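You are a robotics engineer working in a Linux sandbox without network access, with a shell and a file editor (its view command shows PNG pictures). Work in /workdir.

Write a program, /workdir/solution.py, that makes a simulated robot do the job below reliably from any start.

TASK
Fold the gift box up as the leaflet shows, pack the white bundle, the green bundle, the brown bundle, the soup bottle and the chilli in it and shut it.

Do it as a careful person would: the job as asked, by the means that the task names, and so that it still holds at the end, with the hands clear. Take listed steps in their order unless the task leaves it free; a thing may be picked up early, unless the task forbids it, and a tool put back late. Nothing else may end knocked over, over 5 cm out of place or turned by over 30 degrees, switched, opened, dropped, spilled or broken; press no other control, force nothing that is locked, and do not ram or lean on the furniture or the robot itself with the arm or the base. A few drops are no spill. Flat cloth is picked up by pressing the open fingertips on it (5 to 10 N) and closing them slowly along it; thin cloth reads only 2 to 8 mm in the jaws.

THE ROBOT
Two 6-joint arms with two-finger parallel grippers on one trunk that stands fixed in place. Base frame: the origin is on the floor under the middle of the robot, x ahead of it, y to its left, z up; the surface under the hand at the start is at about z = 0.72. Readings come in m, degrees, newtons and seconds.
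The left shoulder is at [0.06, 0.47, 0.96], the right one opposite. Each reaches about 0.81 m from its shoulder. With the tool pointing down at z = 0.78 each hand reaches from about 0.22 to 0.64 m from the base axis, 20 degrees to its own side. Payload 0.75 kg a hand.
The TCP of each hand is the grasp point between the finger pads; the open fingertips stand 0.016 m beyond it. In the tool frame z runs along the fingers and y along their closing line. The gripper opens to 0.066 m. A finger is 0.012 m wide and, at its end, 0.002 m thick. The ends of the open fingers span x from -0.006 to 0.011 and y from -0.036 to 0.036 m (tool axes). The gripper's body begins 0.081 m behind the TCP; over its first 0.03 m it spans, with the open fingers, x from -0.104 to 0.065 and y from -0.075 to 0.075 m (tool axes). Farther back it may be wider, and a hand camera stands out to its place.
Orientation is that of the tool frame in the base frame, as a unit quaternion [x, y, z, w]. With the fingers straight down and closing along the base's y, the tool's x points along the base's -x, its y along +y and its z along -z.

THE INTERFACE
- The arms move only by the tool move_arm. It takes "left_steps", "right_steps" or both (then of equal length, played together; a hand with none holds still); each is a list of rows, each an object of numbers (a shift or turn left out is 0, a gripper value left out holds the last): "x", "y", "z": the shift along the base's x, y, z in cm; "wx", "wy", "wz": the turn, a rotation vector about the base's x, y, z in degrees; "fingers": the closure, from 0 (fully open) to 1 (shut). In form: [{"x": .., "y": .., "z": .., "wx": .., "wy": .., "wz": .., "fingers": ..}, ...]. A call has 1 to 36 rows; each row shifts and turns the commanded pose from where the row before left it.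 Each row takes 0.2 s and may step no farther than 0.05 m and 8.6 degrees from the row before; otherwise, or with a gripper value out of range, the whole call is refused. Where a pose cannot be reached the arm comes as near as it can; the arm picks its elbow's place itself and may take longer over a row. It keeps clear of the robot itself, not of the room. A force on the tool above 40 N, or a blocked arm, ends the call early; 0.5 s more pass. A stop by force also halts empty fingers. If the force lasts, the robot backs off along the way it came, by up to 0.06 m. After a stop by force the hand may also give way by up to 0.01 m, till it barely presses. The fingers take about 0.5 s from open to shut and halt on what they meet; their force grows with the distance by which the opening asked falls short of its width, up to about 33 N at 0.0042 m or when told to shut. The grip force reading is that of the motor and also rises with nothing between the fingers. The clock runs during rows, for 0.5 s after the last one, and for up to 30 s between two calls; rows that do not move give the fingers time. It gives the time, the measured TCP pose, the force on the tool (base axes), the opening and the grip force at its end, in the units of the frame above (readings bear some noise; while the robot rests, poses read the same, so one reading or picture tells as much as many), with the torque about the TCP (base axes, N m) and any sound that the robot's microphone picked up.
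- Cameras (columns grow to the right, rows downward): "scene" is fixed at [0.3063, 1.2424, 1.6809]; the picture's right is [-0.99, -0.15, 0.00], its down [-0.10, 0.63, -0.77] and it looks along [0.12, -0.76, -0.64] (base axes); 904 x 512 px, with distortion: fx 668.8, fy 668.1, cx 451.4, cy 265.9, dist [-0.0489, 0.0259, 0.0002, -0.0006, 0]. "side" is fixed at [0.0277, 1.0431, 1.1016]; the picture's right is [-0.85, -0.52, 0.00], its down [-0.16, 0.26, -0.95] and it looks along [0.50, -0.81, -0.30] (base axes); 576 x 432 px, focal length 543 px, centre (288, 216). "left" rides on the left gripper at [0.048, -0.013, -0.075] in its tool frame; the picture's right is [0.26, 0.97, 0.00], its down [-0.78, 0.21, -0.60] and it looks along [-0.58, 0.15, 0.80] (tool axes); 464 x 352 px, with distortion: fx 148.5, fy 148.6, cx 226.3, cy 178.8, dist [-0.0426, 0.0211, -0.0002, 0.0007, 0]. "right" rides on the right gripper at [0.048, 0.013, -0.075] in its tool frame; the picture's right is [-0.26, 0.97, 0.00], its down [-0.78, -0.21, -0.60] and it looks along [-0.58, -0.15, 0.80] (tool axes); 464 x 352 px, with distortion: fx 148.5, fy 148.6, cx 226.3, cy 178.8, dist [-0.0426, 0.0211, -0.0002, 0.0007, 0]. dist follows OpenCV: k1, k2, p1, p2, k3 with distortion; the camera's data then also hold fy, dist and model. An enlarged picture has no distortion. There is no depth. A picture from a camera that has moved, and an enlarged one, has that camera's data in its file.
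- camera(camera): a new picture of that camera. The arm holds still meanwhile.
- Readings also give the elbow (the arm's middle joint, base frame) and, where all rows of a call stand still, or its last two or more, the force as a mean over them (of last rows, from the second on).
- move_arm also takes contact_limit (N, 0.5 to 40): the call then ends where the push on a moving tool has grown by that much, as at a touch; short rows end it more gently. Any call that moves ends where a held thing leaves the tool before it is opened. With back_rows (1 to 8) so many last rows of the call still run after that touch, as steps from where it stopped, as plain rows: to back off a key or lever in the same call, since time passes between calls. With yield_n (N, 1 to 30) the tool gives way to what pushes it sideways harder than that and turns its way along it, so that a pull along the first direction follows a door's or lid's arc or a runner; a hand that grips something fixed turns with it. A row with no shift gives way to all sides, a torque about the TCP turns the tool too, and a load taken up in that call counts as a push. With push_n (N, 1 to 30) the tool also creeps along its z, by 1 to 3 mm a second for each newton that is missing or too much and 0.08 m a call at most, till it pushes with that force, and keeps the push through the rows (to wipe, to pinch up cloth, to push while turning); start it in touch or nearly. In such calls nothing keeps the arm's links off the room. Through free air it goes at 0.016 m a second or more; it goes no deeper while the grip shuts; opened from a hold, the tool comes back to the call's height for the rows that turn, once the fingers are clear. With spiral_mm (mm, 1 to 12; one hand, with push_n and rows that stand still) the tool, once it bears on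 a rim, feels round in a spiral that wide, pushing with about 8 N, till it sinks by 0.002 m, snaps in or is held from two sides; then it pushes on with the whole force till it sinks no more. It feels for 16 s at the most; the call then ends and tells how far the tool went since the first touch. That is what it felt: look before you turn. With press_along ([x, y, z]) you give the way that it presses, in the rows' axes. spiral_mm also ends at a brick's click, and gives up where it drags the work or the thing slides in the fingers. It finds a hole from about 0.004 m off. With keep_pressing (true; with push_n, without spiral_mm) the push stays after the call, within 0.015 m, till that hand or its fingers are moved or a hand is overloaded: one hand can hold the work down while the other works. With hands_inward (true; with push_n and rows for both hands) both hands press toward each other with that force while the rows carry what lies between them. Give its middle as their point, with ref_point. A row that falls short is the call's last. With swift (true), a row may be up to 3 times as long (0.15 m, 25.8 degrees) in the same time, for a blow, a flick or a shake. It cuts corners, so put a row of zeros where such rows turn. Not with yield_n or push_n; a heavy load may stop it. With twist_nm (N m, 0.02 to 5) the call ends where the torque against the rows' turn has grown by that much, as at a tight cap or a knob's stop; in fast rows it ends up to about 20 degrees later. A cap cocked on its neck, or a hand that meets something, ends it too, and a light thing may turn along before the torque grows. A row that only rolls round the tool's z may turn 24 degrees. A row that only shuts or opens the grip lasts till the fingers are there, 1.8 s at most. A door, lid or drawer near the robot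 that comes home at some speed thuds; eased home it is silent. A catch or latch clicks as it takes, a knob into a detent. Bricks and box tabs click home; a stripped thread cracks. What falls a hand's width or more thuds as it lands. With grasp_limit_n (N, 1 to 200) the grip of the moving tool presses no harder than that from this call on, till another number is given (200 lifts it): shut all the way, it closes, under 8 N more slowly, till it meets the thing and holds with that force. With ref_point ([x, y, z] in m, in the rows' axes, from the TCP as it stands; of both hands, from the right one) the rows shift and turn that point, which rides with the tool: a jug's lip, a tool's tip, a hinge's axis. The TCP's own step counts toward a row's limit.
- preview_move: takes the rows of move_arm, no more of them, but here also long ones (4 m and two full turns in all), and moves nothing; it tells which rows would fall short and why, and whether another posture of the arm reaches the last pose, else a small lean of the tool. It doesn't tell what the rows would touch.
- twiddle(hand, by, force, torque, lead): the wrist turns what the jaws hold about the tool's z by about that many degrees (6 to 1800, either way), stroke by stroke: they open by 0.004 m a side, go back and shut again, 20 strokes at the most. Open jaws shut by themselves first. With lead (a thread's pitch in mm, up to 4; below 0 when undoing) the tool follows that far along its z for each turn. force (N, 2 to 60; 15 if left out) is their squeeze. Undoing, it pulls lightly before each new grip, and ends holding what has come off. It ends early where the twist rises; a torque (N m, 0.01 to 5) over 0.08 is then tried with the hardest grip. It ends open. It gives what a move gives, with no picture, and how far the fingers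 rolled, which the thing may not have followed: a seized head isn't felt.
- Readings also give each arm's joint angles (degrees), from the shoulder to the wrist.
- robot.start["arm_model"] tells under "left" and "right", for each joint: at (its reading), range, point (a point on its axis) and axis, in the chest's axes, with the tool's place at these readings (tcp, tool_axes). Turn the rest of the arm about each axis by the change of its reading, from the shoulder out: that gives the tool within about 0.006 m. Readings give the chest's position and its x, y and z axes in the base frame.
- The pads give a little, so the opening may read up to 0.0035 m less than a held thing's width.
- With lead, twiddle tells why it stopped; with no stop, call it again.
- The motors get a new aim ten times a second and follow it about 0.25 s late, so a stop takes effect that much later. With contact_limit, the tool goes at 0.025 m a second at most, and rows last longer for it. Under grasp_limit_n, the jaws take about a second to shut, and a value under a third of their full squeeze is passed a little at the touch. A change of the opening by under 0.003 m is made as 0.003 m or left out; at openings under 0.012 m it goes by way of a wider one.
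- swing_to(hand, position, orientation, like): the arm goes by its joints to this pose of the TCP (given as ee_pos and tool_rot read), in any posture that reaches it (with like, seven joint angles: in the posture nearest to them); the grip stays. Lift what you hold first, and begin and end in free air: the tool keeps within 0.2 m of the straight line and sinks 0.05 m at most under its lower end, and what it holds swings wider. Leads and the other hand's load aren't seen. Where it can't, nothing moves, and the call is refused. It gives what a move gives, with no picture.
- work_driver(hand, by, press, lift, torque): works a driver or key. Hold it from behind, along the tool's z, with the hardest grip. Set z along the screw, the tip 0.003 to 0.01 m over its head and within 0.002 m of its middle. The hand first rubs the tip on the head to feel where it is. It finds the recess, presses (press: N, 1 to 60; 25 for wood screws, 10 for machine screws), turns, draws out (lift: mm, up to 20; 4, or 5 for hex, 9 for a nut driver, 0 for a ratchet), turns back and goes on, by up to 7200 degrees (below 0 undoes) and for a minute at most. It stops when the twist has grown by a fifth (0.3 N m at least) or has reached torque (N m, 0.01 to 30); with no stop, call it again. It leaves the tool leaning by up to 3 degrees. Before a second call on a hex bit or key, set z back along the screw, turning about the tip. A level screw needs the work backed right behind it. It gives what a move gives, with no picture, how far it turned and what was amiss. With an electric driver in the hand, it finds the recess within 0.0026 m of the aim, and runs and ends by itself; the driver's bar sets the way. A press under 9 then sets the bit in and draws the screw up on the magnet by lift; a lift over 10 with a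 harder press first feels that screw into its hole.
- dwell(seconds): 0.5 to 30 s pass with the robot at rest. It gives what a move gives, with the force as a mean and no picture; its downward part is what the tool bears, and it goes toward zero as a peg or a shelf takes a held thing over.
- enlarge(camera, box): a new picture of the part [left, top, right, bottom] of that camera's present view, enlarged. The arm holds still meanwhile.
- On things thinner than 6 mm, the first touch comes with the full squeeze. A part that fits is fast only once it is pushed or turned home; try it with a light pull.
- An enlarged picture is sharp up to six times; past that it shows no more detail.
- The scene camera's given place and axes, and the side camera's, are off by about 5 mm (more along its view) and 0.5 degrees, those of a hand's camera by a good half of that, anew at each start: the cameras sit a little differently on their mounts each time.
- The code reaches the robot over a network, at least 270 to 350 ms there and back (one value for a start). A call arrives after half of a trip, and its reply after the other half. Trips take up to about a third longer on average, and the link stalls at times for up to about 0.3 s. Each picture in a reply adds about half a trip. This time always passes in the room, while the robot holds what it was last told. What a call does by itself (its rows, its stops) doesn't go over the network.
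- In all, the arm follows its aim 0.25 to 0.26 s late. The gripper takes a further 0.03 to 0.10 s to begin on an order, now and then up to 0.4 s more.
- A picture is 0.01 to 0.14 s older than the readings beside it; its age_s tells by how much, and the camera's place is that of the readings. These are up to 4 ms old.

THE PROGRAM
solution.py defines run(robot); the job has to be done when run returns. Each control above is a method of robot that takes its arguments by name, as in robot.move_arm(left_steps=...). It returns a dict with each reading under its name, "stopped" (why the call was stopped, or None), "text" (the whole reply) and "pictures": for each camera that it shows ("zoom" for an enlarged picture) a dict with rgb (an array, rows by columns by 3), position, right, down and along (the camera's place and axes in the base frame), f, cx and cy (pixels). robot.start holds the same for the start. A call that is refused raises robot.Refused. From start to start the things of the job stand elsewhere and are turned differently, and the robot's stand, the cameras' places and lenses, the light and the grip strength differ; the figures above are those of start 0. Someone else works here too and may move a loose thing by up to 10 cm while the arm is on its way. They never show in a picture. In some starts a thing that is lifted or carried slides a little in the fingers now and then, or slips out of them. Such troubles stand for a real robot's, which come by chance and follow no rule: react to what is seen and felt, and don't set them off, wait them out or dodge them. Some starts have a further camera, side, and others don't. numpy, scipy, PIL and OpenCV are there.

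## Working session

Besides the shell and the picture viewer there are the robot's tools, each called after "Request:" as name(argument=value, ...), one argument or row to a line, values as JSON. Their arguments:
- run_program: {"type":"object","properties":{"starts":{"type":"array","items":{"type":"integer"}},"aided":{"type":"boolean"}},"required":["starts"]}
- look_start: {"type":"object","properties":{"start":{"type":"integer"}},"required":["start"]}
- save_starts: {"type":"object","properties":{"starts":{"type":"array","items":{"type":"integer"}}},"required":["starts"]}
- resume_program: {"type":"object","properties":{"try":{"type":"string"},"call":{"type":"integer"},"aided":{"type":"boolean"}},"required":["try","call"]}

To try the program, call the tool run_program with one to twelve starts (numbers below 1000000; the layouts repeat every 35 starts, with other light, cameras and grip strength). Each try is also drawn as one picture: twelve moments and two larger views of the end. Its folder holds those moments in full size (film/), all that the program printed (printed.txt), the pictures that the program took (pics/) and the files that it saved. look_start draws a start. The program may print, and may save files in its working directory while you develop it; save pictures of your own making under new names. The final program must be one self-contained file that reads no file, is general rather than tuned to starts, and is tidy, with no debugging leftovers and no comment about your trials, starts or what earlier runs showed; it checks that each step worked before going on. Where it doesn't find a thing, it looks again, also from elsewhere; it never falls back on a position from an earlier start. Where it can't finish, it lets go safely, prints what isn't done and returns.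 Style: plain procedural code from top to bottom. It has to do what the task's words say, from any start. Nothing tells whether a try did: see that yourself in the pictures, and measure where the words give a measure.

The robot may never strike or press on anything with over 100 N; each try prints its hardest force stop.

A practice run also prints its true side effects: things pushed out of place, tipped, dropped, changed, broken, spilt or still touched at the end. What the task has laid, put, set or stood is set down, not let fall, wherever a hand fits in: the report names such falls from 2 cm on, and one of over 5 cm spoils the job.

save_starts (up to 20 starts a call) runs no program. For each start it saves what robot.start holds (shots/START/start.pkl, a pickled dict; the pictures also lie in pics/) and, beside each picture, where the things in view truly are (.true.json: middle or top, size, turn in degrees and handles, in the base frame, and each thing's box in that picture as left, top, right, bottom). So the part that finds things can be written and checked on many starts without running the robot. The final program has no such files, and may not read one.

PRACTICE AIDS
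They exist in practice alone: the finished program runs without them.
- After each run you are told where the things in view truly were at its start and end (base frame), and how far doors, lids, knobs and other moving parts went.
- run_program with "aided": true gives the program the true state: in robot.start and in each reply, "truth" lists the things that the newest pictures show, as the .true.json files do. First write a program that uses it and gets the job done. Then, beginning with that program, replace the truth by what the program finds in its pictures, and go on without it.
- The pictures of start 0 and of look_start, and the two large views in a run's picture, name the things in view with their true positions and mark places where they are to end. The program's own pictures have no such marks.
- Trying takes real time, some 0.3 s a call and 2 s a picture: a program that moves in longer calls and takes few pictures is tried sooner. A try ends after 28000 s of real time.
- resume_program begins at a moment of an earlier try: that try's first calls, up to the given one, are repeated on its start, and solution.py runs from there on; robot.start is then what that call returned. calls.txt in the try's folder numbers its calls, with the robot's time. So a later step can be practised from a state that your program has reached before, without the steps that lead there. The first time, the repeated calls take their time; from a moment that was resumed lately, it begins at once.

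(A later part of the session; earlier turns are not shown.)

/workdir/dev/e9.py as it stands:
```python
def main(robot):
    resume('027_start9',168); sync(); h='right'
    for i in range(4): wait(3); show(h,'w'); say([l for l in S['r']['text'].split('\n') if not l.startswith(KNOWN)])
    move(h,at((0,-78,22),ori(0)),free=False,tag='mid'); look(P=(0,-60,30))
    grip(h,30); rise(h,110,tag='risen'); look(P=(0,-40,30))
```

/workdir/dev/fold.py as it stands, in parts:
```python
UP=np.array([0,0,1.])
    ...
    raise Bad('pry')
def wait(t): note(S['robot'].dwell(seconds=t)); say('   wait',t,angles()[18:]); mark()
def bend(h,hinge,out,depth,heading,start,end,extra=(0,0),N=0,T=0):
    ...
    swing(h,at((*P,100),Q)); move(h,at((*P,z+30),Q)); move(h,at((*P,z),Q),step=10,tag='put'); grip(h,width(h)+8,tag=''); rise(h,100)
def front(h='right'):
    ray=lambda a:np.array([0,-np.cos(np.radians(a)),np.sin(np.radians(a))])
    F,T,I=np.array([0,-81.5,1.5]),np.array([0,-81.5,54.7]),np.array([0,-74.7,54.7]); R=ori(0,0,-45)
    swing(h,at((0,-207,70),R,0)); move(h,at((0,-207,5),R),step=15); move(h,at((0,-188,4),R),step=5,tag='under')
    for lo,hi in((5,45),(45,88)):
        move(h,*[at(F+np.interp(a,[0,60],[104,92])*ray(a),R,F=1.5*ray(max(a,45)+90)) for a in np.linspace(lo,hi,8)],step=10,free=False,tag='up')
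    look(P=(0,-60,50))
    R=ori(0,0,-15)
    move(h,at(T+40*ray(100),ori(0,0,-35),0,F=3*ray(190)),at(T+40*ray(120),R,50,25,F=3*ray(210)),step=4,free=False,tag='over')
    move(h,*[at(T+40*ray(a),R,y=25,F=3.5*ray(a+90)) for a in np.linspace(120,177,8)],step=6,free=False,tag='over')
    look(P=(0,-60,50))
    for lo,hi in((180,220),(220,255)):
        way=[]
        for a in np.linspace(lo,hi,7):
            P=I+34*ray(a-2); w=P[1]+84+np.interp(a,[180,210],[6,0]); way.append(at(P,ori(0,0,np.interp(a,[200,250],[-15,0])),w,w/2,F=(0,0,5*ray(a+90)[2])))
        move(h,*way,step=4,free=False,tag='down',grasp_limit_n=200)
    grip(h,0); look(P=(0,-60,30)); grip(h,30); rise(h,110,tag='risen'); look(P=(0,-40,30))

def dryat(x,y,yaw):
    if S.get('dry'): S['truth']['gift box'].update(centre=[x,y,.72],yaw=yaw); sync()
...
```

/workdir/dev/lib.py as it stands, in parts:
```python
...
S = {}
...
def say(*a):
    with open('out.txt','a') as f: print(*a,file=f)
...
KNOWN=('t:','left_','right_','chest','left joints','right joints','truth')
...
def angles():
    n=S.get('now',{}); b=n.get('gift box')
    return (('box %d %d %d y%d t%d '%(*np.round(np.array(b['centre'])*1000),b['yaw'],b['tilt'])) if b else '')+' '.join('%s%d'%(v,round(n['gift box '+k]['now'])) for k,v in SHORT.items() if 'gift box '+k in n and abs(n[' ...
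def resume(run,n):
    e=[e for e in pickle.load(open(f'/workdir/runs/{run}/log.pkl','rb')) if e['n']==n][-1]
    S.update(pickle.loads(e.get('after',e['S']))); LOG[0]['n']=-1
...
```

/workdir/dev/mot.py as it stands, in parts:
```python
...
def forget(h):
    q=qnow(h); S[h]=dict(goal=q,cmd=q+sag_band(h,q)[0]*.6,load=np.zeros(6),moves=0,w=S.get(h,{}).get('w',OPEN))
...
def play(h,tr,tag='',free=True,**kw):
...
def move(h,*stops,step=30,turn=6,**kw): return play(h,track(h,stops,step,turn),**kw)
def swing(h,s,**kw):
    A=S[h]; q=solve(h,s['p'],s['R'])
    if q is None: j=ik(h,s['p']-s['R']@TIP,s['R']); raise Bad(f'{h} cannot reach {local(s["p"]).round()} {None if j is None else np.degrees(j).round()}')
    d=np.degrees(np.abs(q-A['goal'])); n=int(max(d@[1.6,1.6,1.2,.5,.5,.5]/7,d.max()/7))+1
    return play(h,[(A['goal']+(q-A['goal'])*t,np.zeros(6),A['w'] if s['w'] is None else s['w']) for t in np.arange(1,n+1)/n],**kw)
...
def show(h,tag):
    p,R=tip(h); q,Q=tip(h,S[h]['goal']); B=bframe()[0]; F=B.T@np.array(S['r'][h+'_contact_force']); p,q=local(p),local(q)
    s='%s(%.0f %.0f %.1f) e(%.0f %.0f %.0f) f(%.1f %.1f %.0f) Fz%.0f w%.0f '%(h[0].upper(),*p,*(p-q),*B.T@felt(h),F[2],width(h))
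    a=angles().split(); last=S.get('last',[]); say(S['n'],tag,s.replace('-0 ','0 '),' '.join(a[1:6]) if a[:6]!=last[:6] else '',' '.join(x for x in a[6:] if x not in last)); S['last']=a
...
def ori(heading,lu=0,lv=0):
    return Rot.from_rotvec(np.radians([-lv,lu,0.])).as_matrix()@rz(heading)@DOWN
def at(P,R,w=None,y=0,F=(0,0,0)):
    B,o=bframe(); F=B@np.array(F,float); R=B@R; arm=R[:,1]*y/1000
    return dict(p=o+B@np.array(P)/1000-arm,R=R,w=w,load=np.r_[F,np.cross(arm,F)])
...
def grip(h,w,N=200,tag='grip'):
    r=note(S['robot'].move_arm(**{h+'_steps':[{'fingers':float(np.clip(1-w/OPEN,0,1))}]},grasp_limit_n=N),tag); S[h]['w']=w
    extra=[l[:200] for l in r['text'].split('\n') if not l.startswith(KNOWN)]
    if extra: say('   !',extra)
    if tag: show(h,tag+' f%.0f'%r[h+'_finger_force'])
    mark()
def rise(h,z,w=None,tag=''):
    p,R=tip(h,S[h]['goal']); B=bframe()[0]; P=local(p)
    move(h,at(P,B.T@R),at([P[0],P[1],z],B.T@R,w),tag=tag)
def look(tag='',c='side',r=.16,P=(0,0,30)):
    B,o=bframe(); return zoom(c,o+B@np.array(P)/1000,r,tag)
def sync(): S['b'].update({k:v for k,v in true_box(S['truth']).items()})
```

Request:
resume_program(
  try="027_start9",
  call=168,
  aided=true,
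)

```text
start 9: the program ran to its end; ended at 520 s after 9 calls; force stops 0; side effects: gift box is still touched; picture: runs/028_start9/film.png
truly, at the start (base frame, m): gift box middle [0.399, 0.111, 0.721], turned 15.0 degrees; white bundle middle [0.467, -0.145, 0.73], turned -7.0 degrees; gift box inside top [0.398, 0.113, 0.723], turned 15.0 degrees; green bundle middle [0.341, -0.219, 0.73], turned -3.0 degrees; brown bundle middle [0.313, -0.306, 0.73], turned 2.0 degrees; soup bottle middle [0.552, -0.236, 0.732], turned 88.0 degrees; chilli middle [0.517, -0.355, 0.733], turned 4.0 degrees; gift box left front ear middle [0.303, -0.026, 0.721], turned to -0.0 degrees (shut 90.0, open 0.0); gift box left side middle [0.275, 0.078, 0.721], turned to 0.0 degrees (shut 90.0, open 0.0); gift box front wall middle [0.427, 0.007, 0.721], turned to -0.0 degrees (shut 90.0, open 0.0); gift box wall top middle [0.435, -0.022, 0.721], turned to -0.0 degrees (shut 90.0, open 0.0); gift box inner wall middle [0.442, -0.05, 0.721], turned to -0.0 degrees (shut 90.0, open 0.0); gift box left back ear middle [0.247, 0.182, 0.721], turned to 0.0 degrees (shut 90.0, open 0.0); gift box back wall middle [0.37, 0.216, 0.721], turned to -0.0 degrees (shut 90.0, open 0.0); gift box right front ear middle [0.55, 0.041, 0.721], turned to -0.0 degrees (shut 90.0, open 0.0); gift box right side middle [0.522, 0.145, 0.721], turned to 0.0 degrees (shut 90.0, open 0.0)
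truly, at the end (base frame, m): gift box middle [0.392, -0.001, 0.721], turned 4.0 degrees; white bundle middle [0.36, -0.388, 0.73], turned -7.0 degrees; gift box inside top [0.392, 0.001, 0.723], turned 4.0 degrees; green bundle middle [0.406, -0.46, 0.73], turned 0.0 degrees; brown bundle middle [0.313, -0.306, 0.73], turned 2.0 degrees; soup bottle middle [0.552, -0.236, 0.732], turned 88.0 degrees; chilli middle [0.517, -0.355, 0.733], turned 4.0 degrees; gift box inner wall middle [0.397, -0.092, 0.78], turned to 71.0 degrees (shut 90.0, open 0.0); gift box back wall middle [0.385, 0.107, 0.721], turned to 0.0 degrees (shut 90.0, open 0.0); gift box left back ear middle [0.313, 0.075, 0.749], turned to 84.2 degrees (shut 90.0, open 0.0); gift box wall top middle [0.399, -0.116, 0.767], turned to 33.5 degrees (shut 90.0, open 0.0); gift box right back ear middle [0.46, 0.086, 0.749], turned to 82.1 degrees (shut 90.0, open 0.0); gift box front wall middle [0.398, -0.099, 0.742], turned to 51.6 degrees (shut 90.0, open 0.0); gift box left side middle [0.289, -0.008, 0.748], turned to 87.9 degrees (shut 90.0, open 0.0); gift box right side middle [0.494, 0.005, 0.748], turned to 88.0 degrees (shut 90.0, open 0.0); gift box right front ear middle [0.47, -0.077, 0.749], turned to 85.7 degrees (shut 90.0, open 0.0)
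truly, parts that move: gift box left front ear turns from 90 (shut) to 0 (open) degrees: -0 at the start, -70.1 to 139.5 on the way, 89.4 at the end; gift box left side turns from 90 (shut) to 0 (open) degrees: 0 at the start, 0 to 158.3 on the way, 87.9 at the end; gift box front wall turns from 90 (shut) to 0 (open) degrees: -0 at the start, -0.1 to 90.8 on the way, 51.6 at the end; gift box wall top turns from 90 (shut) to 0 (open) degrees: -0 at the start, -0.1 to 59.4 on the way, 33.5 at the end; gift box inner wall turns from 90 (shut) to 0 (open) degrees: -0 at the start, -0 to 122.8 on the way, 71 at the end; gift box left back ear turns from 90 (shut) to 0 (open) degrees: 0 at the start, -70.1 to 157.1 on the way, 84.2 at the end; gift box back wall turns from 90 (shut) to 0 (open) degrees: -0 at the start, -0.3 to -0 on the way, 0 at the end; gift box right front ear turns from 90 (shut) to 0 (open) degrees: -0 at the start, -78 to 138.6 on the way, 85.7 at the end
```

```bash
cd /workdir && dev/last 3 480
```

```text
/workdir/runs/028_start9
   wait 3 t0 F91 T56 I123 LS88 RF90 LF90 RB82 LB84
169 w R(-1 -79 28.6) e(-1 -4 6) f(2.5 2.8 -8) Fz18 w8   F91 T56 I123 LS88
[]
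   wait 3 t0 F90 T59 I120 LS88 RF90 LF90 RB82 LB84
170 w R(-1 -79 28.3) e(-1 -4 6) f(2.3 2.6 -8) Fz17 w8   F90 T59 I120
[]
   wait 3 t0 F90 T59 I120 LS88 RF90 LF90 RB82 LB84
171 w R(-1 -79 28.3) e(-1 -4 6) f(2.3 2.6 -8) Fz18 w8  392 -1 721 y4 t0 
[]
   wait 3 t0 F90 T59 I120 LS88 RF90 LF90 RB82 LB84
172 w R(-1 -79 28.3) e(-1 -4 6) f(2.3 2.6 -8) Fz17 w8   
[]
173 mid R(-1 -79 28.3) e(-1 -1 6) f(2.4 2.3 -7) Fz6 w8   
175 grip f1 R(3 -75 28.3) e(3 3 6) f(-0.3 -0.4 -4) Fz0 w30   F88 T48 I105 RF89 LF89
176 risen R(2 -78 109.6) e(2 0 -0) f(-1.0 -0.6 1) Fz-1 w30   F52 T34 I71 RS88 RF86
```

```bash
cd /workdir/dev && python3 - <<'E'
s=open('fold.py').read()
a=s.index("    look(P=(0,-60,50))\n    R=ori(0,0,-15)"); b=s.index("def dryat")
s=s[:a]+'''    tuck()
def tuck(h='right'):
    ray=lambda a:np.array([0,-np.cos(np.radians(a)),np.sin(np.radians(a))]); T=np.array([0,-81.5,54.7]); R=ori(0,0,-30); w=21
    move(h,at(T+38*ray(100),R,0,F=3*ray(190)),at(T+36*ray(115),R,w,w/2,F=4*ray(205)),*[at(T+r*ray(a),R,y=w/2,F=150/r*ray(a+90)) for a,r in((130,33),(145,29),(158,24),(168,19))],step=3,free=False,tag='over',grasp_limit_n=200)
    move(h,at((0,-64,55),R,y=w/2,F=-12*UP),free=False,tag='top'); wait(3); show(h,'')
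    for z,a,N in((48,-25,12),(38,-15,9),(20,0,6)):
        move(h,at((0,-63,z),ori(0,0,a),y=w/2,F=-N*UP),step=2,free=False,tag='wipe')
    look(P=(0,-60,30))
    move(h,at((0,-73,20),ori(0)),free=False); grip(h,0,20); wait(2); grip(h,30); rise(h,110,tag='risen'); look(P=(0,-40,30))
'''+s[b:]
open('fold.py','w').write(s)
open('e9.py','w').write('''def main(robot):
    resume('027_start9',161); sync(); tuck()
''')
E
./mk fold.py e9.py;python3 dry.py 9 027_start9 161 2>&1 | tail -4
```

```text
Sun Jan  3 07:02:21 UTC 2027
dry ok, t=505
```

Request:
resume_program(
  try="027_start9",
  call=161,
  aided=true,
)

```text
start 9: the program ran to its end; ended at 513 s after 13 calls; force stops 0; side effects: gift box is still touched; picture: runs/029_start9/film.png
truly, at the start (base frame, m): gift box middle [0.399, 0.111, 0.721], turned 15.0 degrees; white bundle middle [0.467, -0.145, 0.73], turned -7.0 degrees; gift box inside top [0.398, 0.113, 0.723], turned 15.0 degrees; green bundle middle [0.341, -0.219, 0.73], turned -3.0 degrees; brown bundle middle [0.313, -0.306, 0.73], turned 2.0 degrees; soup bottle middle [0.552, -0.236, 0.732], turned 88.0 degrees; chilli middle [0.517, -0.355, 0.733], turned 4.0 degrees; gift box left front ear middle [0.303, -0.026, 0.721], turned to -0.0 degrees (shut 90.0, open 0.0); gift box left side middle [0.275, 0.078, 0.721], turned to 0.0 degrees (shut 90.0, open 0.0); gift box front wall middle [0.427, 0.007, 0.721], turned to -0.0 degrees (shut 90.0, open 0.0); gift box wall top middle [0.435, -0.022, 0.721], turned to -0.0 degrees (shut 90.0, open 0.0); gift box inner wall middle [0.442, -0.05, 0.721], turned to -0.0 degrees (shut 90.0, open 0.0); gift box left back ear middle [0.247, 0.182, 0.721], turned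 to 0.0 degrees (shut 90.0, open 0.0); gift box back wall middle [0.37, 0.216, 0.721], turned to -0.0 degrees (shut 90.0, open 0.0); gift box right front ear middle [0.55, 0.041, 0.721], turned to -0.0 degrees (shut 90.0, open 0.0); gift box right side middle [0.522, 0.145, 0.721], turned to 0.0 degrees (shut 90.0, open 0.0)
truly, at the end (base frame, m): gift box middle [0.39, -0.006, 0.721], turned 5.0 degrees; white bundle middle [0.36, -0.388, 0.73], turned -7.0 degrees; gift box inside top [0.39, -0.004, 0.723], turned 5.0 degrees; green bundle middle [0.406, -0.46, 0.73], turned 0.0 degrees; brown bundle middle [0.313, -0.306, 0.73], turned 2.0 degrees; soup bottle middle [0.552, -0.236, 0.732], turned 88.0 degrees; chilli middle [0.517, -0.355, 0.733], turned 4.0 degrees; gift box inner wall middle [0.398, -0.099, 0.787], turned to 28.1 degrees (shut 90.0, open 0.0); gift box back wall middle [0.38, 0.102, 0.722], turned to 0.0 degrees (shut 90.0, open 0.0); gift box left back ear middle [0.311, 0.068, 0.748], turned to 84.2 degrees (shut 90.0, open 0.0); gift box right back ear middle [0.454, 0.082, 0.748], turned to 82.1 degrees (shut 90.0, open 0.0); gift box wall top middle [0.4, -0.119, 0.766], turned to 58.3 degrees (shut 90.0, open 0.0); gift box left side middle [0.289, -0.015, 0.748], turned to 90.6 degrees (shut 90.0, open 0.0); gift box front wall middle [0.399, -0.104, 0.742], turned to 50.9 degrees (shut 90.0, open 0.0); gift box right side middle [0.491, 0.003, 0.748], turned to 90.6 degrees (shut 90.0, open 0.0); gift box right front ear middle [0.469, -0.079, 0.748], turned to 87.8 degrees (shut 90.0, open 0.0)
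truly, parts that move: gift box left front ear turns from 90 (shut) to 0 (open) degrees: -0 at the start, -70.1 to 139.5 on the way, 90 at the end; gift box left side turns from 90 (shut) to 0 (open) degrees: 0 at the start, 0 to 158.3 on the way, 90.6 at the end; gift box front wall turns from 90 (shut) to 0 (open) degrees: -0 at the start, -0.1 to 91.3 on the way, 50.9 at the end; gift box wall top turns from 90 (shut) to 0 (open) degrees: -0 at the start, -0.1 to 99.1 on the way, 58.3 at the end; gift box inner wall turns from 90 (shut) to 0 (open) degrees: -0 at the start, -0 to 54.7 on the way, 28.1 at the end; gift box left back ear turns from 90 (shut) to 0 (open) degrees: 0 at the start, -70.1 to 157.1 on the way, 84.2 at the end; gift box back wall turns from 90 (shut) to 0 (open) degrees: -0 at the start, -0.3 to -0 on the way, 0 at the end; gift box right front ear turns from 90 (shut) to 0 (open) degrees: -0 at the start, -78 to 138.6 on the way, 87.8 at the end
```

```bash
cd /workdir && dev/last 3 480
```

```text
/workdir/runs/029_start9
162 over R(-6 -56 67.1) e(-6 16 14) f(1.1 -0.6 -17) Fz21 w19   F91 T45 I40 LS82 RF97 LF97
163 top R(-6 -57 64.6) e(-6 17 15) f(1.7 -1.6 -23) Fz22 w18   F90 T54 LS83 RF96 LF96
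   wait 3 t0 F86 T86 I41 LS90 RF89 LF89 RB82 LB84
164  R(-6 -60 55.8) e(-6 13 6) f(-0.1 -3.3 -15) Fz16 w19   F86 T86 I41 LS90 RF89 LF89
165 wipe R(-5 -59 54.2) e(-5 13 11) f(2.1 -0.4 -21) Fz19 w19   F87 T88 I43
166 wipe R(-5 -58 50.0) e(-5 15 15) f(2.6 -0.0 -21) Fz20 w19   F88 T98 I41 RF90 LF90
167 wipe R(-5 -58 45.1) e(-5 16 25) f(4.2 1.7 -27) Fz30 w21   F89 I55
170 grip f27 R(-2 -66 44.1) e(-2 7 24) f(6.1 5.0 -23) Fz29 w0  393 0 721 y4 t0 F91 T99 I49
   wait 2 0 F91 T99 I49 LS90 RF90 LF90 RB82 LB84
172 grip f0 R(-2 -51 45.1) e(-2 22 25) f(2.9 -0.3 -19) Fz21 w30   F90 I52 LS91
173 risen R(3 -75 110.6) e(3 -2 1) f(-0.5 0.2 -0) Fz-1 w30  390 -6 721 y5 t0 F51 T58 I28 RS91 RF88
```

```bash
cd /workdir/dev && python3 - <<'E'
s=open('fold.py').read()
a=s.index("def tuck"); b=s.index("def dryat")
s=s[:a]+'''def tuck(h='right'):
    ray=lambda a:np.array([0,-np.cos(np.radians(a)),np.sin(np.radians(a))]); T=np.array([0,-81.5,54.7]); R=ori(0,0,-30); w=25
    move(h,at(T+40*ray(95),R,0,F=1.5*ray(190)),at(T+40*ray(110),R,56,28,F=2*ray(200)),*[at(T+40*ray(a),R,y=28,F=3*ray(a+90)) for a in np.linspace(120,177,6)],step=6,free=False,tag='over',grasp_limit_n=200)
    move(h,at((0,-62,57),R,w,w/2,F=-4*UP),step=4,free=False,tag='close')
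    move(h,at((0,-62,54),R,y=w/2,F=-14*UP),free=False,tag='top'); wait(3); show(h,'')
    for z,a,N in((40,-12,9),(22,0,5)):
        move(h,at((0,-60,z),ori(0,0,a),y=w/2,F=-N*UP),step=3,turn=3,free=False,tag='wipe')
    look(P=(0,-60,30))
    move(h,at((0,-74,20),ori(0)),free=False); grip(h,0,20); wait(2); grip(h,30); rise(h,110,tag='risen'); look(P=(0,-40,30))
'''+s[b:]
open('fold.py','w').write(s)
E
./mk fold.py e9.py;python3 dry.py 9 027_start9 161 2>&1 | tail -4
```

```text
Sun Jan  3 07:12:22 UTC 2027
dry ok, t=504
```

Request:
resume_program(
  try="027_start9",
  call=161,
  aided=true,
)

```text
start 9: the program ran to its end; ended at 493 s after 2 calls; force stops 0; side effects: gift box is still touched; gift box front is still touched; gift box inner is still touched; picture: runs/030_start9/film.png
truly, at the start (base frame, m): gift box middle [0.399, 0.111, 0.721], turned 15.0 degrees; white bundle middle [0.467, -0.145, 0.73], turned -7.0 degrees; gift box inside top [0.398, 0.113, 0.723], turned 15.0 degrees; green bundle middle [0.341, -0.219, 0.73], turned -3.0 degrees; brown bundle middle [0.313, -0.306, 0.73], turned 2.0 degrees; soup bottle middle [0.552, -0.236, 0.732], turned 88.0 degrees; chilli middle [0.517, -0.355, 0.733], turned 4.0 degrees; gift box left front ear middle [0.303, -0.026, 0.721], turned to -0.0 degrees (shut 90.0, open 0.0); gift box left side middle [0.275, 0.078, 0.721], turned to 0.0 degrees (shut 90.0, open 0.0); gift box front wall middle [0.427, 0.007, 0.721], turned to -0.0 degrees (shut 90.0, open 0.0); gift box wall top middle [0.435, -0.022, 0.721], turned to -0.0 degrees (shut 90.0, open 0.0); gift box inner wall middle [0.442, -0.05, 0.721], turned to -0.0 degrees (shut 90.0, open 0.0); gift box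 left back ear middle [0.247, 0.182, 0.721], turned to 0.0 degrees (shut 90.0, open 0.0); gift box back wall middle [0.37, 0.216, 0.721], turned to -0.0 degrees (shut 90.0, open 0.0); gift box right front ear middle [0.55, 0.041, 0.721], turned to -0.0 degrees (shut 90.0, open 0.0); gift box right side middle [0.522, 0.145, 0.721], turned to 0.0 degrees (shut 90.0, open 0.0)
truly, at the end (base frame, m): gift box middle [0.391, -0.002, 0.721], turned 4.0 degrees; white bundle middle [0.36, -0.388, 0.73], turned -7.0 degrees; gift box inside top [0.391, 0.0, 0.723], turned 4.0 degrees; green bundle middle [0.406, -0.46, 0.73], turned 0.0 degrees; brown bundle middle [0.313, -0.306, 0.73], turned 2.0 degrees; soup bottle middle [0.552, -0.236, 0.732], turned 88.0 degrees; chilli middle [0.517, -0.355, 0.733], turned 4.0 degrees; gift box wall top middle [0.396, -0.084, 0.777], turned to 34.9 degrees (shut 90.0, open 0.0); gift box inner wall middle [0.395, -0.058, 0.771], turned to 78.8 degrees (shut 90.0, open 0.0); gift box front wall middle [0.396, -0.084, 0.748], turned to 87.1 degrees (shut 90.0, open 0.0); gift box back wall middle [0.384, 0.107, 0.722], turned to 0.0 degrees (shut 90.0, open 0.0); gift box right front ear middle [0.472, -0.075, 0.752], turned to 89.1 degrees (shut 90.0, open 0.0); gift box left front ear middle [0.32, -0.085, 0.752], turned to 89.1 degrees (shut 90.0, open 0.0); gift box left back ear middle [0.31, 0.075, 0.752], turned to 84.2 degrees (shut 90.0, open 0.0); gift box right back ear middle [0.462, 0.085, 0.752], turned to 82.2 degrees (shut 90.0, open 0.0); gift box left side middle [0.286, -0.008, 0.748], turned to 82.4 degrees (shut 90.0, open 0.0)
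truly, parts that move: gift box left front ear turns from 90 (shut) to 0 (open) degrees: -0 at the start, -0 to 96.5 on the way, 89.1 at the end; gift box left side turns from 90 (shut) to 0 (open) degrees: 0 at the start, 0 to 82.4 on the way, 82.4 at the end; gift box front wall turns from 90 (shut) to 0 (open) degrees: -0 at the start, -0 to 91.3 on the way, 87.1 at the end; gift box wall top turns from 90 (shut) to 0 (open) degrees: -0 at the start, -0 to 40.4 on the way, 34.9 at the end; gift box inner wall turns from 90 (shut) to 0 (open) degrees: -0 at the start, -0 to 78.8 on the way, 78.8 at the end; gift box left back ear turns from 90 (shut) to 0 (open) degrees: 0 at the start, 0 to 84.2 on the way, 84.2 at the end; gift box back wall turns from 90 (shut) to 0 (open) degrees: -0 at the start, -0 to -0 on the way, 0 at the end; gift box right front ear turns from 90 (shut) to 0 (open) degrees: -0 at the start, -0 to 96.5 on the way, 89.1 at the end
```

```bash
cd /workdir && dev/last 3 480
```

```text
/workdir/runs/030_start9
162 over R(-2 -64 45.7) e(-2 2 3) f(0.6 0.3 -5) Fz8 w56   F91 T40 I50 RF96 LF96
   ! ['stopped in row 4 (right hand): the held thing left the tool; the commanded pose is now the measured one']
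163 close R(1 -76 49.6) e(1 -3 -1) f(0.7 1.4 -4) Fz2 w23   F87 T35 I79 LS82 RF89 LF89
Traceback (most recent call last):
  File "solution.py", line 335, in tuck
    move(h,at((0,-62,57),R,w,w/2,F=-4*UP),step=4,free=False,tag='close')
    ~~~~^^^^^^^^^^^^^^^^^^^^^^^^^^^^^^^^^^^^^^^^^^^^^^^^^^^^^^^^^^^^^^^^
  File "solution.py", line 226, in move
    def move(h,*stops,step=30,turn=6,**kw): return play(h,track(h,stops,step,turn),**kw)
                                                   ~~~~^^^^^^^^^^^^^^^^^^^^^^^^^^^^^^^^^
  File "solution.py", line 222, in play
    if r['stopped'] or 'out of reach' in r['text']: show(h,tag); forget(h); raise Bad('stopped')
                                                                            ^^^^^^^^^^^^^^^^^^^^
<run_path>.Bad: stopped
```

```bash
cd /workdir/dev && python3 - <<'E'
s=open('mot.py').read()
s=s.replace("""        if r['stopped'] or 'out of reach'""","""        if r['stopped'] and 'left the tool' in r['text']:
            import re; k=int(re.search(r'row (\\d+)',r['text']).group(1)) if 'in row' in r['text'] else 36; forget(h); S[h]['w']=-1
            return play(h,tr[min(i+k,len(tr)-1):],tag,free,**kw)
        if r['stopped'] or 'out of reach'""")
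open('mot.py','w').write(s)
E
./mk fold.py e9.py
```

```text
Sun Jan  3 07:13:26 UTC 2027
```

Request:
resume_program(
  try="027_start9",
  call=161,
  aided=true,
)

```text
start 9: the program ran to its end; ended at 515 s after 14 calls; force stops 0; side effects: none; picture: runs/031_start9/film.png
truly, at the start (base frame, m): gift box middle [0.399, 0.111, 0.721], turned 15.0 degrees; white bundle middle [0.467, -0.145, 0.73], turned -7.0 degrees; gift box inside top [0.398, 0.113, 0.723], turned 15.0 degrees; green bundle middle [0.341, -0.219, 0.73], turned -3.0 degrees; brown bundle middle [0.313, -0.306, 0.73], turned 2.0 degrees; soup bottle middle [0.552, -0.236, 0.732], turned 88.0 degrees; chilli middle [0.517, -0.355, 0.733], turned 4.0 degrees; gift box left front ear middle [0.303, -0.026, 0.721], turned to -0.0 degrees (shut 90.0, open 0.0); gift box left side middle [0.275, 0.078, 0.721], turned to 0.0 degrees (shut 90.0, open 0.0); gift box front wall middle [0.427, 0.007, 0.721], turned to -0.0 degrees (shut 90.0, open 0.0); gift box wall top middle [0.435, -0.022, 0.721], turned to -0.0 degrees (shut 90.0, open 0.0); gift box inner wall middle [0.442, -0.05, 0.721], turned to -0.0 degrees (shut 90.0, open 0.0); gift box left back ear middle [0.247, 0.182, 0.721], turned to 0.0 degrees (shut 90.0, open 0.0); gift box back wall middle [0.37, 0.216, 0.721], turned to -0.0 degrees (shut 90.0, open 0.0); gift box right front ear middle [0.55, 0.041, 0.721], turned to -0.0 degrees (shut 90.0, open 0.0); gift box right side middle [0.522, 0.145, 0.721], turned to 0.0 degrees (shut 90.0, open 0.0)
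truly, at the end (base frame, m): gift box middle [0.393, -0.007, 0.722], turned 5.0 degrees; white bundle middle [0.36, -0.388, 0.73], turned -7.0 degrees; gift box inside top [0.393, -0.005, 0.723], turned 5.0 degrees; green bundle middle [0.406, -0.46, 0.73], turned 0.0 degrees; brown bundle middle [0.313, -0.306, 0.73], turned 2.0 degrees; soup bottle middle [0.552, -0.236, 0.732], turned 88.0 degrees; chilli middle [0.517, -0.355, 0.733], turned 4.0 degrees; gift box back wall middle [0.385, 0.101, 0.722], turned to -0.1 degrees (shut 90.0, open 0.0); gift box inner wall middle [0.401, -0.1, 0.782], turned to 70.2 degrees (shut 90.0, open 0.0); gift box left back ear middle [0.313, 0.069, 0.749], turned to 81.0 degrees (shut 90.0, open 0.0); gift box right back ear middle [0.46, 0.081, 0.749], turned to 82.0 degrees (shut 90.0, open 0.0); gift box wall top middle [0.403, -0.122, 0.766], turned to 29.4 degrees (shut 90.0, open 0.0); gift box left side middle [0.291, -0.015, 0.748], turned to 87.8 degrees (shut 90.0, open 0.0); gift box front wall middle [0.401, -0.105, 0.742], turned to 51.1 degrees (shut 90.0, open 0.0); gift box right side middle [0.496, 0.001, 0.748], turned to 87.8 degrees (shut 90.0, open 0.0); gift box right front ear middle [0.473, -0.081, 0.749], turned to 85.6 degrees (shut 90.0, open 0.0)
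truly, parts that move: gift box left front ear turns from 90 (shut) to 0 (open) degrees: -0 at the start, -0 to 96.6 on the way, 89.4 at the end; gift box left side turns from 90 (shut) to 0 (open) degrees: 0 at the start, 0 to 87.8 on the way, 87.8 at the end; gift box front wall turns from 90 (shut) to 0 (open) degrees: -0 at the start, -0 to 91.3 on the way, 51.1 at the end; gift box wall top turns from 90 (shut) to 0 (open) degrees: -0 at the start, -0 to 58.5 on the way, 29.4 at the end; gift box inner wall turns from 90 (shut) to 0 (open) degrees: -0 at the start, -0 to 122.8 on the way, 70.2 at the end; gift box left back ear turns from 90 (shut) to 0 (open) degrees: 0 at the start, 0 to 84.2 on the way, 81 at the end; gift box back wall turns from 90 (shut) to 0 (open) degrees: -0 at the start, -0.1 to -0 on the way, -0.1 at the end; gift box right front ear turns from 90 (shut) to 0 (open) degrees: -0 at the start, -0 to 96.6 on the way, 85.6 at the end
```

```bash
cd /workdir && dev/last 3 480
```

```text
/workdir/runs/031_start9
162 over R(-1 -63 45.8) e(-1 3 3) f(-0.0 -0.5 -5) Fz8 w57   F91 T42 I48 RF97 LF97
   ! ['stopped in row 4 (right hand): the held thing left the tool; the commanded pose is now the measured one']
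164 close R(0 -74 52.8) e(0 -1 2) f(0.1 0.3 -5) Fz3 w26  391 -1 721 y4 t0 F89 T31 I69 LS84 RF90 LF90
165 top R(-1 -75 43.5) e(-1 -2 -4) f(-0.7 -0.6 -10) Fz9 w26   F88 T42 I86 RF89 LF89
   wait 3 t0 F88 T42 I89 LS84 RF89 LF89 RB82 LB84
166  R(-1 -75 42.7) e(-1 -2 -5) f(-0.7 -0.6 -9) Fz7 w26   I89
167 wipe R(-2 -71 38.1) e(-2 1 1) f(0.5 -0.0 -10) Fz9 w25   I97 LS85
168 wipe R(0 -70 27.0) e(0 2 5) f(1.2 0.8 -10) Fz9 w25  392 0 721 y4 t0 F89 I110 LS86 RF90 LF90
171 grip f13 R(2 -74 22.7) e(2 0 3) f(0.3 0.6 -2) Fz2 w14  392 0 722 y4 t0 F90 T46 I123 LS87
   wait 2 0 F90 T58 I121 LS88 RF90 LF90 RB82 LB84
173 grip f1 R(2 -77 21.8) e(2 -3 2) f(0.2 0.8 -2) Fz2 w30  393 -9 721 y5 t0 F88 T44 I106 LS88 RF89 LF89 LB81
174 risen R(2 -73 112.8) e(2 1 3) f(-0.2 -0.1 -2) Fz-3 w30  393 -7 722 y5 t0 F51 T29 I70 RS88 RF86
```

```bash
cd /workdir/dev && python3 - <<'E'
s=open('fold.py').read()
a=s.index("def tuck"); b=s.index("def dryat")
s=s[:a]+'''def tuck(h='right'):
    ray=lambda a:np.array([0,-np.cos(np.radians(a)),np.sin(np.radians(a))]); T=np.array([0,-81.5,54.7]); R=ori(0,0,-55); I=np.array([0,-74.7,54.7])
    move(h,*[at(T+r*ray(a),R,F=2.5*ray(a+90)) for a,r in((100,40),(120,40),(140,38),(160,32),(172,22))],step=6,free=False,tag='over')
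    move(h,at((0,-63,54),R,F=(0,2,-18)),free=False,tag='top'); wait(3); show(h,'')
    h='left'; R=ori(90,0,40); rise(h,75); move(h,at((0,-38,80),R,OPEN)); look(P=(0,-60,50))
    for lo,hi in((170,225),(225,255),(255,272)):
        move(h,*[at(I+38*ray(a)+[0,3,3],R,F=3.5*ray(a+90)) for a in np.linspace(lo,hi,5)],step=5,free=False,tag='in')
    move(h,at(I+38*ray(272),R,F=(0,-8,0)),free=False,tag='home'); wait(2); show('right',''); look(P=(0,-60,50))
    move(h,at((0,-40,25),R),at((0,-20,100),R),tag='off'); rise('right',110,tag='risen'); look(P=(0,-40,30))
'''+s[b:]
open('fold.py','w').write(s)
E
./mk fold.py e9.py;python3 dry.py 9 027_start9 161 2>&1 | tail -4
```

```text
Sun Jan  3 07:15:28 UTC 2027
dry ok, t=508
```

Request:
resume_program(
  try="027_start9",
  call=161,
  aided=true,
)

```text
start 9: the program ran to its end; ended at 514 s after 15 calls; force stops 1, the hardest at 40 N; side effects: gift box inner is still touched; picture: runs/032_start9/film.png
truly, at the start (base frame, m): gift box middle [0.399, 0.111, 0.721], turned 15.0 degrees; white bundle middle [0.467, -0.145, 0.73], turned -7.0 degrees; gift box inside top [0.398, 0.113, 0.723], turned 15.0 degrees; green bundle middle [0.341, -0.219, 0.73], turned -3.0 degrees; brown bundle middle [0.313, -0.306, 0.73], turned 2.0 degrees; soup bottle middle [0.552, -0.236, 0.732], turned 88.0 degrees; chilli middle [0.517, -0.355, 0.733], turned 4.0 degrees; gift box left front ear middle [0.303, -0.026, 0.721], turned to -0.0 degrees (shut 90.0, open 0.0); gift box left side middle [0.275, 0.078, 0.721], turned to 0.0 degrees (shut 90.0, open 0.0); gift box front wall middle [0.427, 0.007, 0.721], turned to -0.0 degrees (shut 90.0, open 0.0); gift box wall top middle [0.435, -0.022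, 0.721], turned to -0.0 degrees (shut 90.0, open 0.0); gift box inner wall middle [0.442, -0.05, 0.721], turned to -0.0 degrees (shut 90.0, open 0.0); gift box left back ear middle [0.247, 0.182, 0.721], turned to 0.0 degrees (shut 90.0, open 0.0); gift box back wall middle [0.37, 0.216, 0.721], turned to -0.0 degrees (shut 90.0, open 0.0); gift box right front ear middle [0.55, 0.041, 0.721], turned to -0.0 degrees (shut 90.0, open 0.0); gift box right side middle [0.522, 0.145, 0.721], turned to 0.0 degrees (shut 90.0, open 0.0)
truly, at the end (base frame, m): gift box middle [0.407, -0.003, 0.773], turned 3.0 degrees; white bundle middle [0.36, -0.388, 0.73], turned -7.0 degrees; gift box inside top [0.407, -0.001, 0.774], turned 3.0 degrees; green bundle middle [0.406, -0.46, 0.73], turned 0.0 degrees; brown bundle middle [0.313, -0.306, 0.73], turned 2.0 degrees; soup bottle middle [0.552, -0.236, 0.732], turned 88.0 degrees; chilli middle [0.517, -0.355, 0.733], turned 4.0 degrees; gift box inner wall middle [0.409, -0.065, 0.856], turned to 75.5 degrees (shut 90.0, open 0.0); gift box wall top middle [0.411, -0.091, 0.849], turned to 14.8 degrees (shut 90.0, open 0.0); gift box front wall middle [0.411, -0.087, 0.819], turned to 66.3 degrees (shut 90.0, open 0.0); gift box right back ear middle [0.477, 0.088, 0.783], turned to 82.1 degrees (shut 90.0, open 0.0); gift box right front ear middle [0.485, -0.07, 0.822], turned to 85.8 degrees (shut 90.0, open 0.0); gift box left front ear middle [0.335, -0.078, 0.82], turned to 85.8 degrees (shut 90.0, open 0.0); gift box right side middle [0.51, 0.009, 0.801], turned to 84.4 degrees (shut 90.0, open 0.0); gift box back wall middle [0.401, 0.102, 0.749], turned to 4.0 degrees (shut 90.0, open 0.0); gift box left back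 ear middle [0.327, 0.078, 0.781], turned to 84.2 degrees (shut 90.0, open 0.0)
truly, parts that move: gift box left front ear turns from 90 (shut) to 0 (open) degrees: -0 at the start, -0 to 89.3 on the way, 85.8 at the end; gift box left side turns from 90 (shut) to 0 (open) degrees: 0 at the start, 0 to 84.4 on the way, 84.4 at the end; gift box front wall turns from 90 (shut) to 0 (open) degrees: -0 at the start, -0 to 82.8 on the way, 66.3 at the end; gift box wall top turns from 90 (shut) to 0 (open) degrees: -0 at the start, -0 to 24.6 on the way, 14.8 at the end; gift box inner wall turns from 90 (shut) to 0 (open) degrees: -0 at the start, -0 to 93.4 on the way, 75.5 at the end; gift box left back ear turns from 90 (shut) to 0 (open) degrees: 0 at the start, 0 to 84.2 on the way, 84.2 at the end; gift box back wall turns from 90 (shut) to 0 (open) degrees: -0 at the start, -0 to 4 on the way, 4 at the end; gift box right front ear turns from 90 (shut) to 0 (open) degrees: -0 at the start, -0 to 89.3 on the way, 85.8 at the end
```

```bash
cd /workdir && dev/last 3 480
```

```text
/workdir/runs/032_start9
162 over R(-4 -54 61.0) e(-4 6 3) f(-0.1 -1.3 -4) Fz6 w0   F80 T25 I79 RF88 LF88
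163 top R(-4 -53 57.3) e(-4 10 3) f(-4.6 -6.2 -15) Fz19 w0   F83 T17 I90 LS82 RF89 LF89
   wait 3 t0 F82 T20 I88 LS82 RF88 LF88 RB82 LB84
164  R(-4 -53 56.4) e(-4 10 2) f(-4.7 -6.2 -14) Fz23 w0   F82 T20 I88 RF88 LF88
168 in L(-4 -43 25.6) e(-4 2 -5) f(0.1 -2.2 1) Fz2 w66  391 -2 722 y3 t1 F81 T22 RS83 LS83
169 in L(-1 -53 11.2) e(-1 9 -10) f(1.3 -7.4 2) Fz2 w66  391 -2 725 y3 t3 F82 T20 I92
170 in L(3 -58 9.9) e(3 15 -10) f(2.2 -10.7 1) Fz10 w66  395 -5 728 y3 t5 I93 RS84 LS84
171 home L(4 -60 9.8) e(4 16 -7) f(2.9 -16.9 -2) Fz12 w66  397 -7 728 y3 t5 F81 T21
   wait 2 t0 F78 T19 I93 RS84 LS84 RF88 LF88 RB82 LB84
172  R(1 -65 56.3) e(1 -2 2) f(-0.5 1.9 -18) Fz2 w0  398 -9 722 y3 t0 F78 T19
   ! ['stops so far: 1, the hardest at 40 N']
174 off L(36 16 89.0) e(36 36 -11) f(5.2 -19.9 -3) Fz-3 w66   
   ! ['stops so far: 1, the hardest at 40 N']
175 risen R(10 -55 139.3) e(10 8 29) f(-1.2 -0.2 -16) Fz-3 w0  407 -3 774 y3 t14 F66 T15 I77 B4 RF86 LF86
```

View /workdir/tmp/m.png

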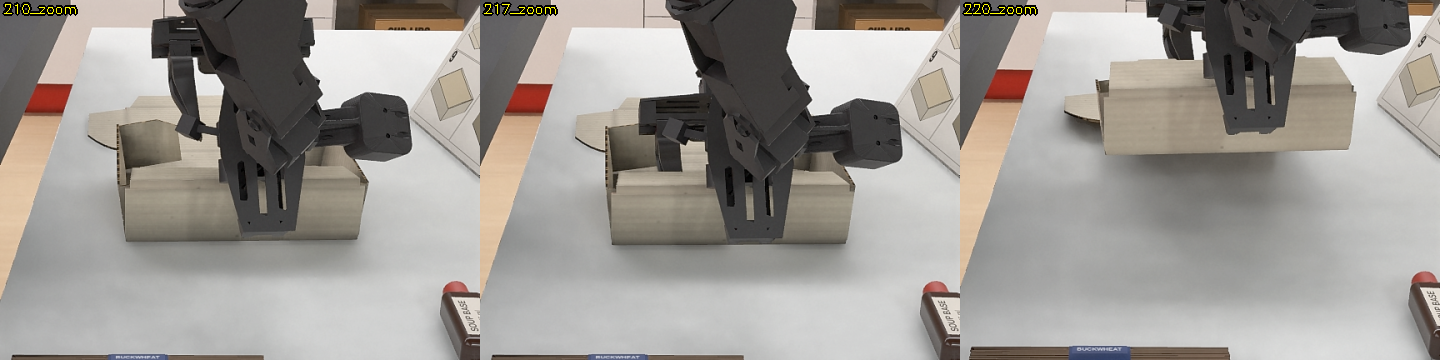

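```bash
cd /workdir/dev && python3 - <<'E'
s=open('fold.py').read()
a=s.index("def front"); b=s.index("def dryat")
s=s[:a]+'''def front(h='right',u=40):
    ray=lambda a:np.array([0,-np.cos(np.radians(a)),np.sin(np.radians(a))])
    F,T,I=np.array([u,-81.5,1.5]),np.array([u,-81.5,54.7]),np.array([u,-74.7,54.7]); R=ori(0,0,-42)
    swing(h,at((u,-207,70),R,0)); move(h,at((u,-207,5),R),step=15); move(h,at((u,-188,4),R),step=5,tag='under')
    move(h,*[at(F+np.interp(a,[0,60],[104,92])*ray(a),R,F=1.5*ray(max(a,45)+90)) for a in np.linspace(5,88,16)],step=10,free=False,tag='up')
    R=ori(0,0,-25)
    move(h,at(T+40*ray(95),R,0,F=1.5*ray(190)),at(T+40*ray(110),R,56,28,F=2*ray(200)),*[at(T+40*ray(a),R,y=28,F=3*ray(a+90)) for a in np.linspace(120,177,6)],step=6,free=False,tag='over',grasp_limit_n=200)
    Q=ori(90,-20,8); rise('left',90); move('left',at((-45,-74,85),Q,0)); move('left',at((-45,-74,66),Q),step=8,tag='above')
    move('left',at((-45,-74,56),Q,F=(0,0,-20)),step=3,free=False,tag='top'); wait(4); show('left',''); look(P=(0,-60,90))
    for lo,hi in((180,220),(220,255)):
        way=[]
        for a in np.linspace(lo,hi,7):
            P=I+34*ray(a-2); w=P[1]+84+np.interp(a,[180,210],[10,0]); way.append(at(P,ori(0,0,np.interp(a,[180,250],[-25,0])),w,w/2,F=(0,0,4*ray(a+90)[2])))
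        move(h,*way,step=4,free=False,tag='down')
    move(h,at((u,-76,20),ori(0)),free=False); grip(h,0); wait(2); look(P=(0,-60,90)); grip(h,30); rise(h,110,tag='risen'); rise('left',110,tag='risen'); look(P=(0,-40,30))
'''+s[b:]
s=s.replace("say('   wait',t,angles()[18:])","say('   wait',t,angles()[18:],[l for l in S['r']['text'].split('\\n') if not l.startswith(KNOWN)])")
open('fold.py','w').write(s)
open('e9.py','w').write('''def main(robot):
    resume('027_start9',156); sync(); front()
''')
E
./mk fold.py e9.py;python3 dry.py 9 027_start9 156 2>&1 | tail -4
```

```text
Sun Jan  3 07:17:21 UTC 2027
dry ok, t=509
```

Request:
resume_program(
  try="027_start9",
  call=156,
  aided=true,
)

```text
start 9: the program ran to its end; ended at 525 s after 24 calls; force stops 0; side effects: none; picture: runs/033_start9/film.png
truly, at the start (base frame, m): gift box middle [0.399, 0.111, 0.721], turned 15.0 degrees; white bundle middle [0.467, -0.145, 0.73], turned -7.0 degrees; gift box inside top [0.398, 0.113, 0.723], turned 15.0 degrees; green bundle middle [0.341, -0.219, 0.73], turned -3.0 degrees; brown bundle middle [0.313, -0.306, 0.73], turned 2.0 degrees; soup bottle middle [0.552, -0.236, 0.732], turned 88.0 degrees; chilli middle [0.517, -0.355, 0.733], turned 4.0 degrees; gift box left front ear middle [0.303, -0.026, 0.721], turned to -0.0 degrees (shut 90.0, open 0.0); gift box left side middle [0.275, 0.078, 0.721], turned to 0.0 degrees (shut 90.0, open 0.0); gift box front wall middle [0.427, 0.007, 0.721], turned to -0.0 degrees (shut 90.0, open 0.0); gift box wall top middle [0.435, -0.022, 0.721], turned to -0.0 degrees (shut 90.0, open 0.0); gift box inner wall middle [0.442, -0.05, 0.721], turned to -0.0 degrees (shut 90.0, open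 0.0); gift box left back ear middle [0.247, 0.182, 0.721], turned to 0.0 degrees (shut 90.0, open 0.0); gift box back wall middle [0.37, 0.216, 0.721], turned to -0.0 degrees (shut 90.0, open 0.0); gift box right front ear middle [0.55, 0.041, 0.721], turned to -0.0 degrees (shut 90.0, open 0.0); gift box right side middle [0.522, 0.145, 0.721], turned to 0.0 degrees (shut 90.0, open 0.0)
truly, at the end (base frame, m): gift box middle [0.379, -0.012, 0.722], turned 10.0 degrees; white bundle middle [0.36, -0.388, 0.73], turned -7.0 degrees; gift box inside top [0.379, -0.011, 0.723], turned 10.0 degrees; green bundle middle [0.406, -0.46, 0.73], turned 0.0 degrees; brown bundle middle [0.313, -0.306, 0.73], turned 2.0 degrees; soup bottle middle [0.552, -0.236, 0.732], turned 88.0 degrees; chilli middle [0.517, -0.355, 0.733], turned 4.0 degrees; gift box inner wall middle [0.395, -0.102, 0.781], turned to 70.1 degrees (shut 90.0, open 0.0); gift box right front ear middle [0.465, -0.079, 0.749], turned to 85.9 degrees (shut 90.0, open 0.0); gift box wall top middle [0.399, -0.125, 0.767], turned to 32.1 degrees (shut 90.0, open 0.0); gift box front wall middle [0.396, -0.109, 0.743], turned to 52.0 degrees (shut 90.0, open 0.0); gift box right side middle [0.48, 0.006, 0.748], turned to 88.1 degrees (shut 90.0, open 0.0); gift box left front ear middle [0.321, -0.104, 0.749], turned to 85.9 degrees (shut 90.0, open 0.0); gift box left side middle [0.278, -0.031, 0.748], turned to 88.1 degrees (shut 90.0, open 0.0); gift box right back ear middle [0.437, 0.082, 0.749], turned to 81.8 degrees (shut 90.0, open 0.0); gift box left back ear middle [0.293, 0.055, 0.749], turned to 83.8 degrees (shut 90.0, open 0.0)
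truly, parts that move: gift box left front ear turns from 90 (shut) to 0 (open) degrees: -0 at the start, -70.1 to 139.5 on the way, 85.9 at the end; gift box left side turns from 90 (shut) to 0 (open) degrees: 0 at the start, 0 to 158.3 on the way, 88.1 at the end; gift box front wall turns from 90 (shut) to 0 (open) degrees: -0 at the start, -0.1 to 91.3 on the way, 52 at the end; gift box wall top turns from 90 (shut) to 0 (open) degrees: -0 at the start, -0.1 to 58.7 on the way, 32.1 at the end; gift box inner wall turns from 90 (shut) to 0 (open) degrees: -0 at the start, -0 to 121.9 on the way, 70.1 at the end; gift box left back ear turns from 90 (shut) to 0 (open) degrees: 0 at the start, -70.1 to 157.1 on the way, 83.8 at the end; gift box back wall turns from 90 (shut) to 0 (open) degrees: -0 at the start, -0.3 to -0 on the way, 0 at the end; gift box right front ear turns from 90 (shut) to 0 (open) degrees: -0 at the start, -78 to 138.6 on the way, 85.9 at the end
```

```bash
cd /workdir && dev/last 3 480
```

```text
/workdir/runs/033_start9
159 under R(39 -192 2.1) e(-1 -4 -2) f(2.3 2.3 -0) Fz3 w0   I13
160 up R(37 -80 94.3) e(-3 4 1) f(-0.2 0.2 0) Fz2 w0   F79 T8 I26 RS81 LS81 RF87
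161 over R(38 -63 47.0) e(-2 4 2) f(0.2 -0.5 -4) Fz7 w56   F91 T39 I51 RF96
164 above L(-43 -73 66.8) e(2 1 1) f(-0.1 -0.2 -1) Fz0 w0  391 -1 721 y4 t0 T40 I53 LF96
165 top L(-43 -72 62.1) e(2 2 6) f(1.5 -3.4 -25) Fz25 w0   T41 I55 RS82 LS82 RF95 LF95
   wait 4 t0 F91 T48 I48 RS83 LS83 RF96 LF96 RB82 LB84 []
166  L(-43 -71 61.5) e(2 3 5) f(1.8 -4.2 -26) Fz25 w0   T48 I48 RS83 LS83 RF96 LF96
   ! ['stopped in row 8 (right hand): the held thing left the tool; the commanded pose is now the measured one']
169 down R(41 -64 31.5) e(1 1 1) f(-0.4 -0.4 -3) Fz0 w36   F90 T52 I79 RS86 LS86 RF92 LF92
   ! ['stopped in row 8 (right hand): the held thing left the tool; the commanded pose is now the measured one']
   ! ['stopped in row 1 (right hand): the held thing left the tool; the commanded pose is now the measured one']
172 down R(42 -73 28.2) e(2 1 6) f(0.1 0.2 -5) Fz6 w18   F89 T51 I111 RS87 LS87 RF90 LF90
174 grip f29 R(43 -76 26.7) e(3 0 7) f(0.1 0.5 -5) Fz5 w8  391 1 722 y5 t0 F90 T57 I122 RS88 LS88
   wait 2 1 F90 T59 I121 RS88 LS88 RF90 LF90 RB82 LB84 []
177 grip f1 R(43 -74 26.5) e(3 2 7) f(-0.4 -0.2 -4) Fz2 w30  392 -6 722 y4 t0 F88 T45 I102 RF89 LF89
178 risen R(36 -85 75.9) e(-4 -9 -34) f(-0.7 0.0 23) Fz-16 w30  379 -12 722 y10 t0 F52 T32 I70 RF86 LF86
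179 risen L(-33 -99 162.2) e(12 -25 52) f(6.8 -15.0 -29) Fz-2 w0   
```

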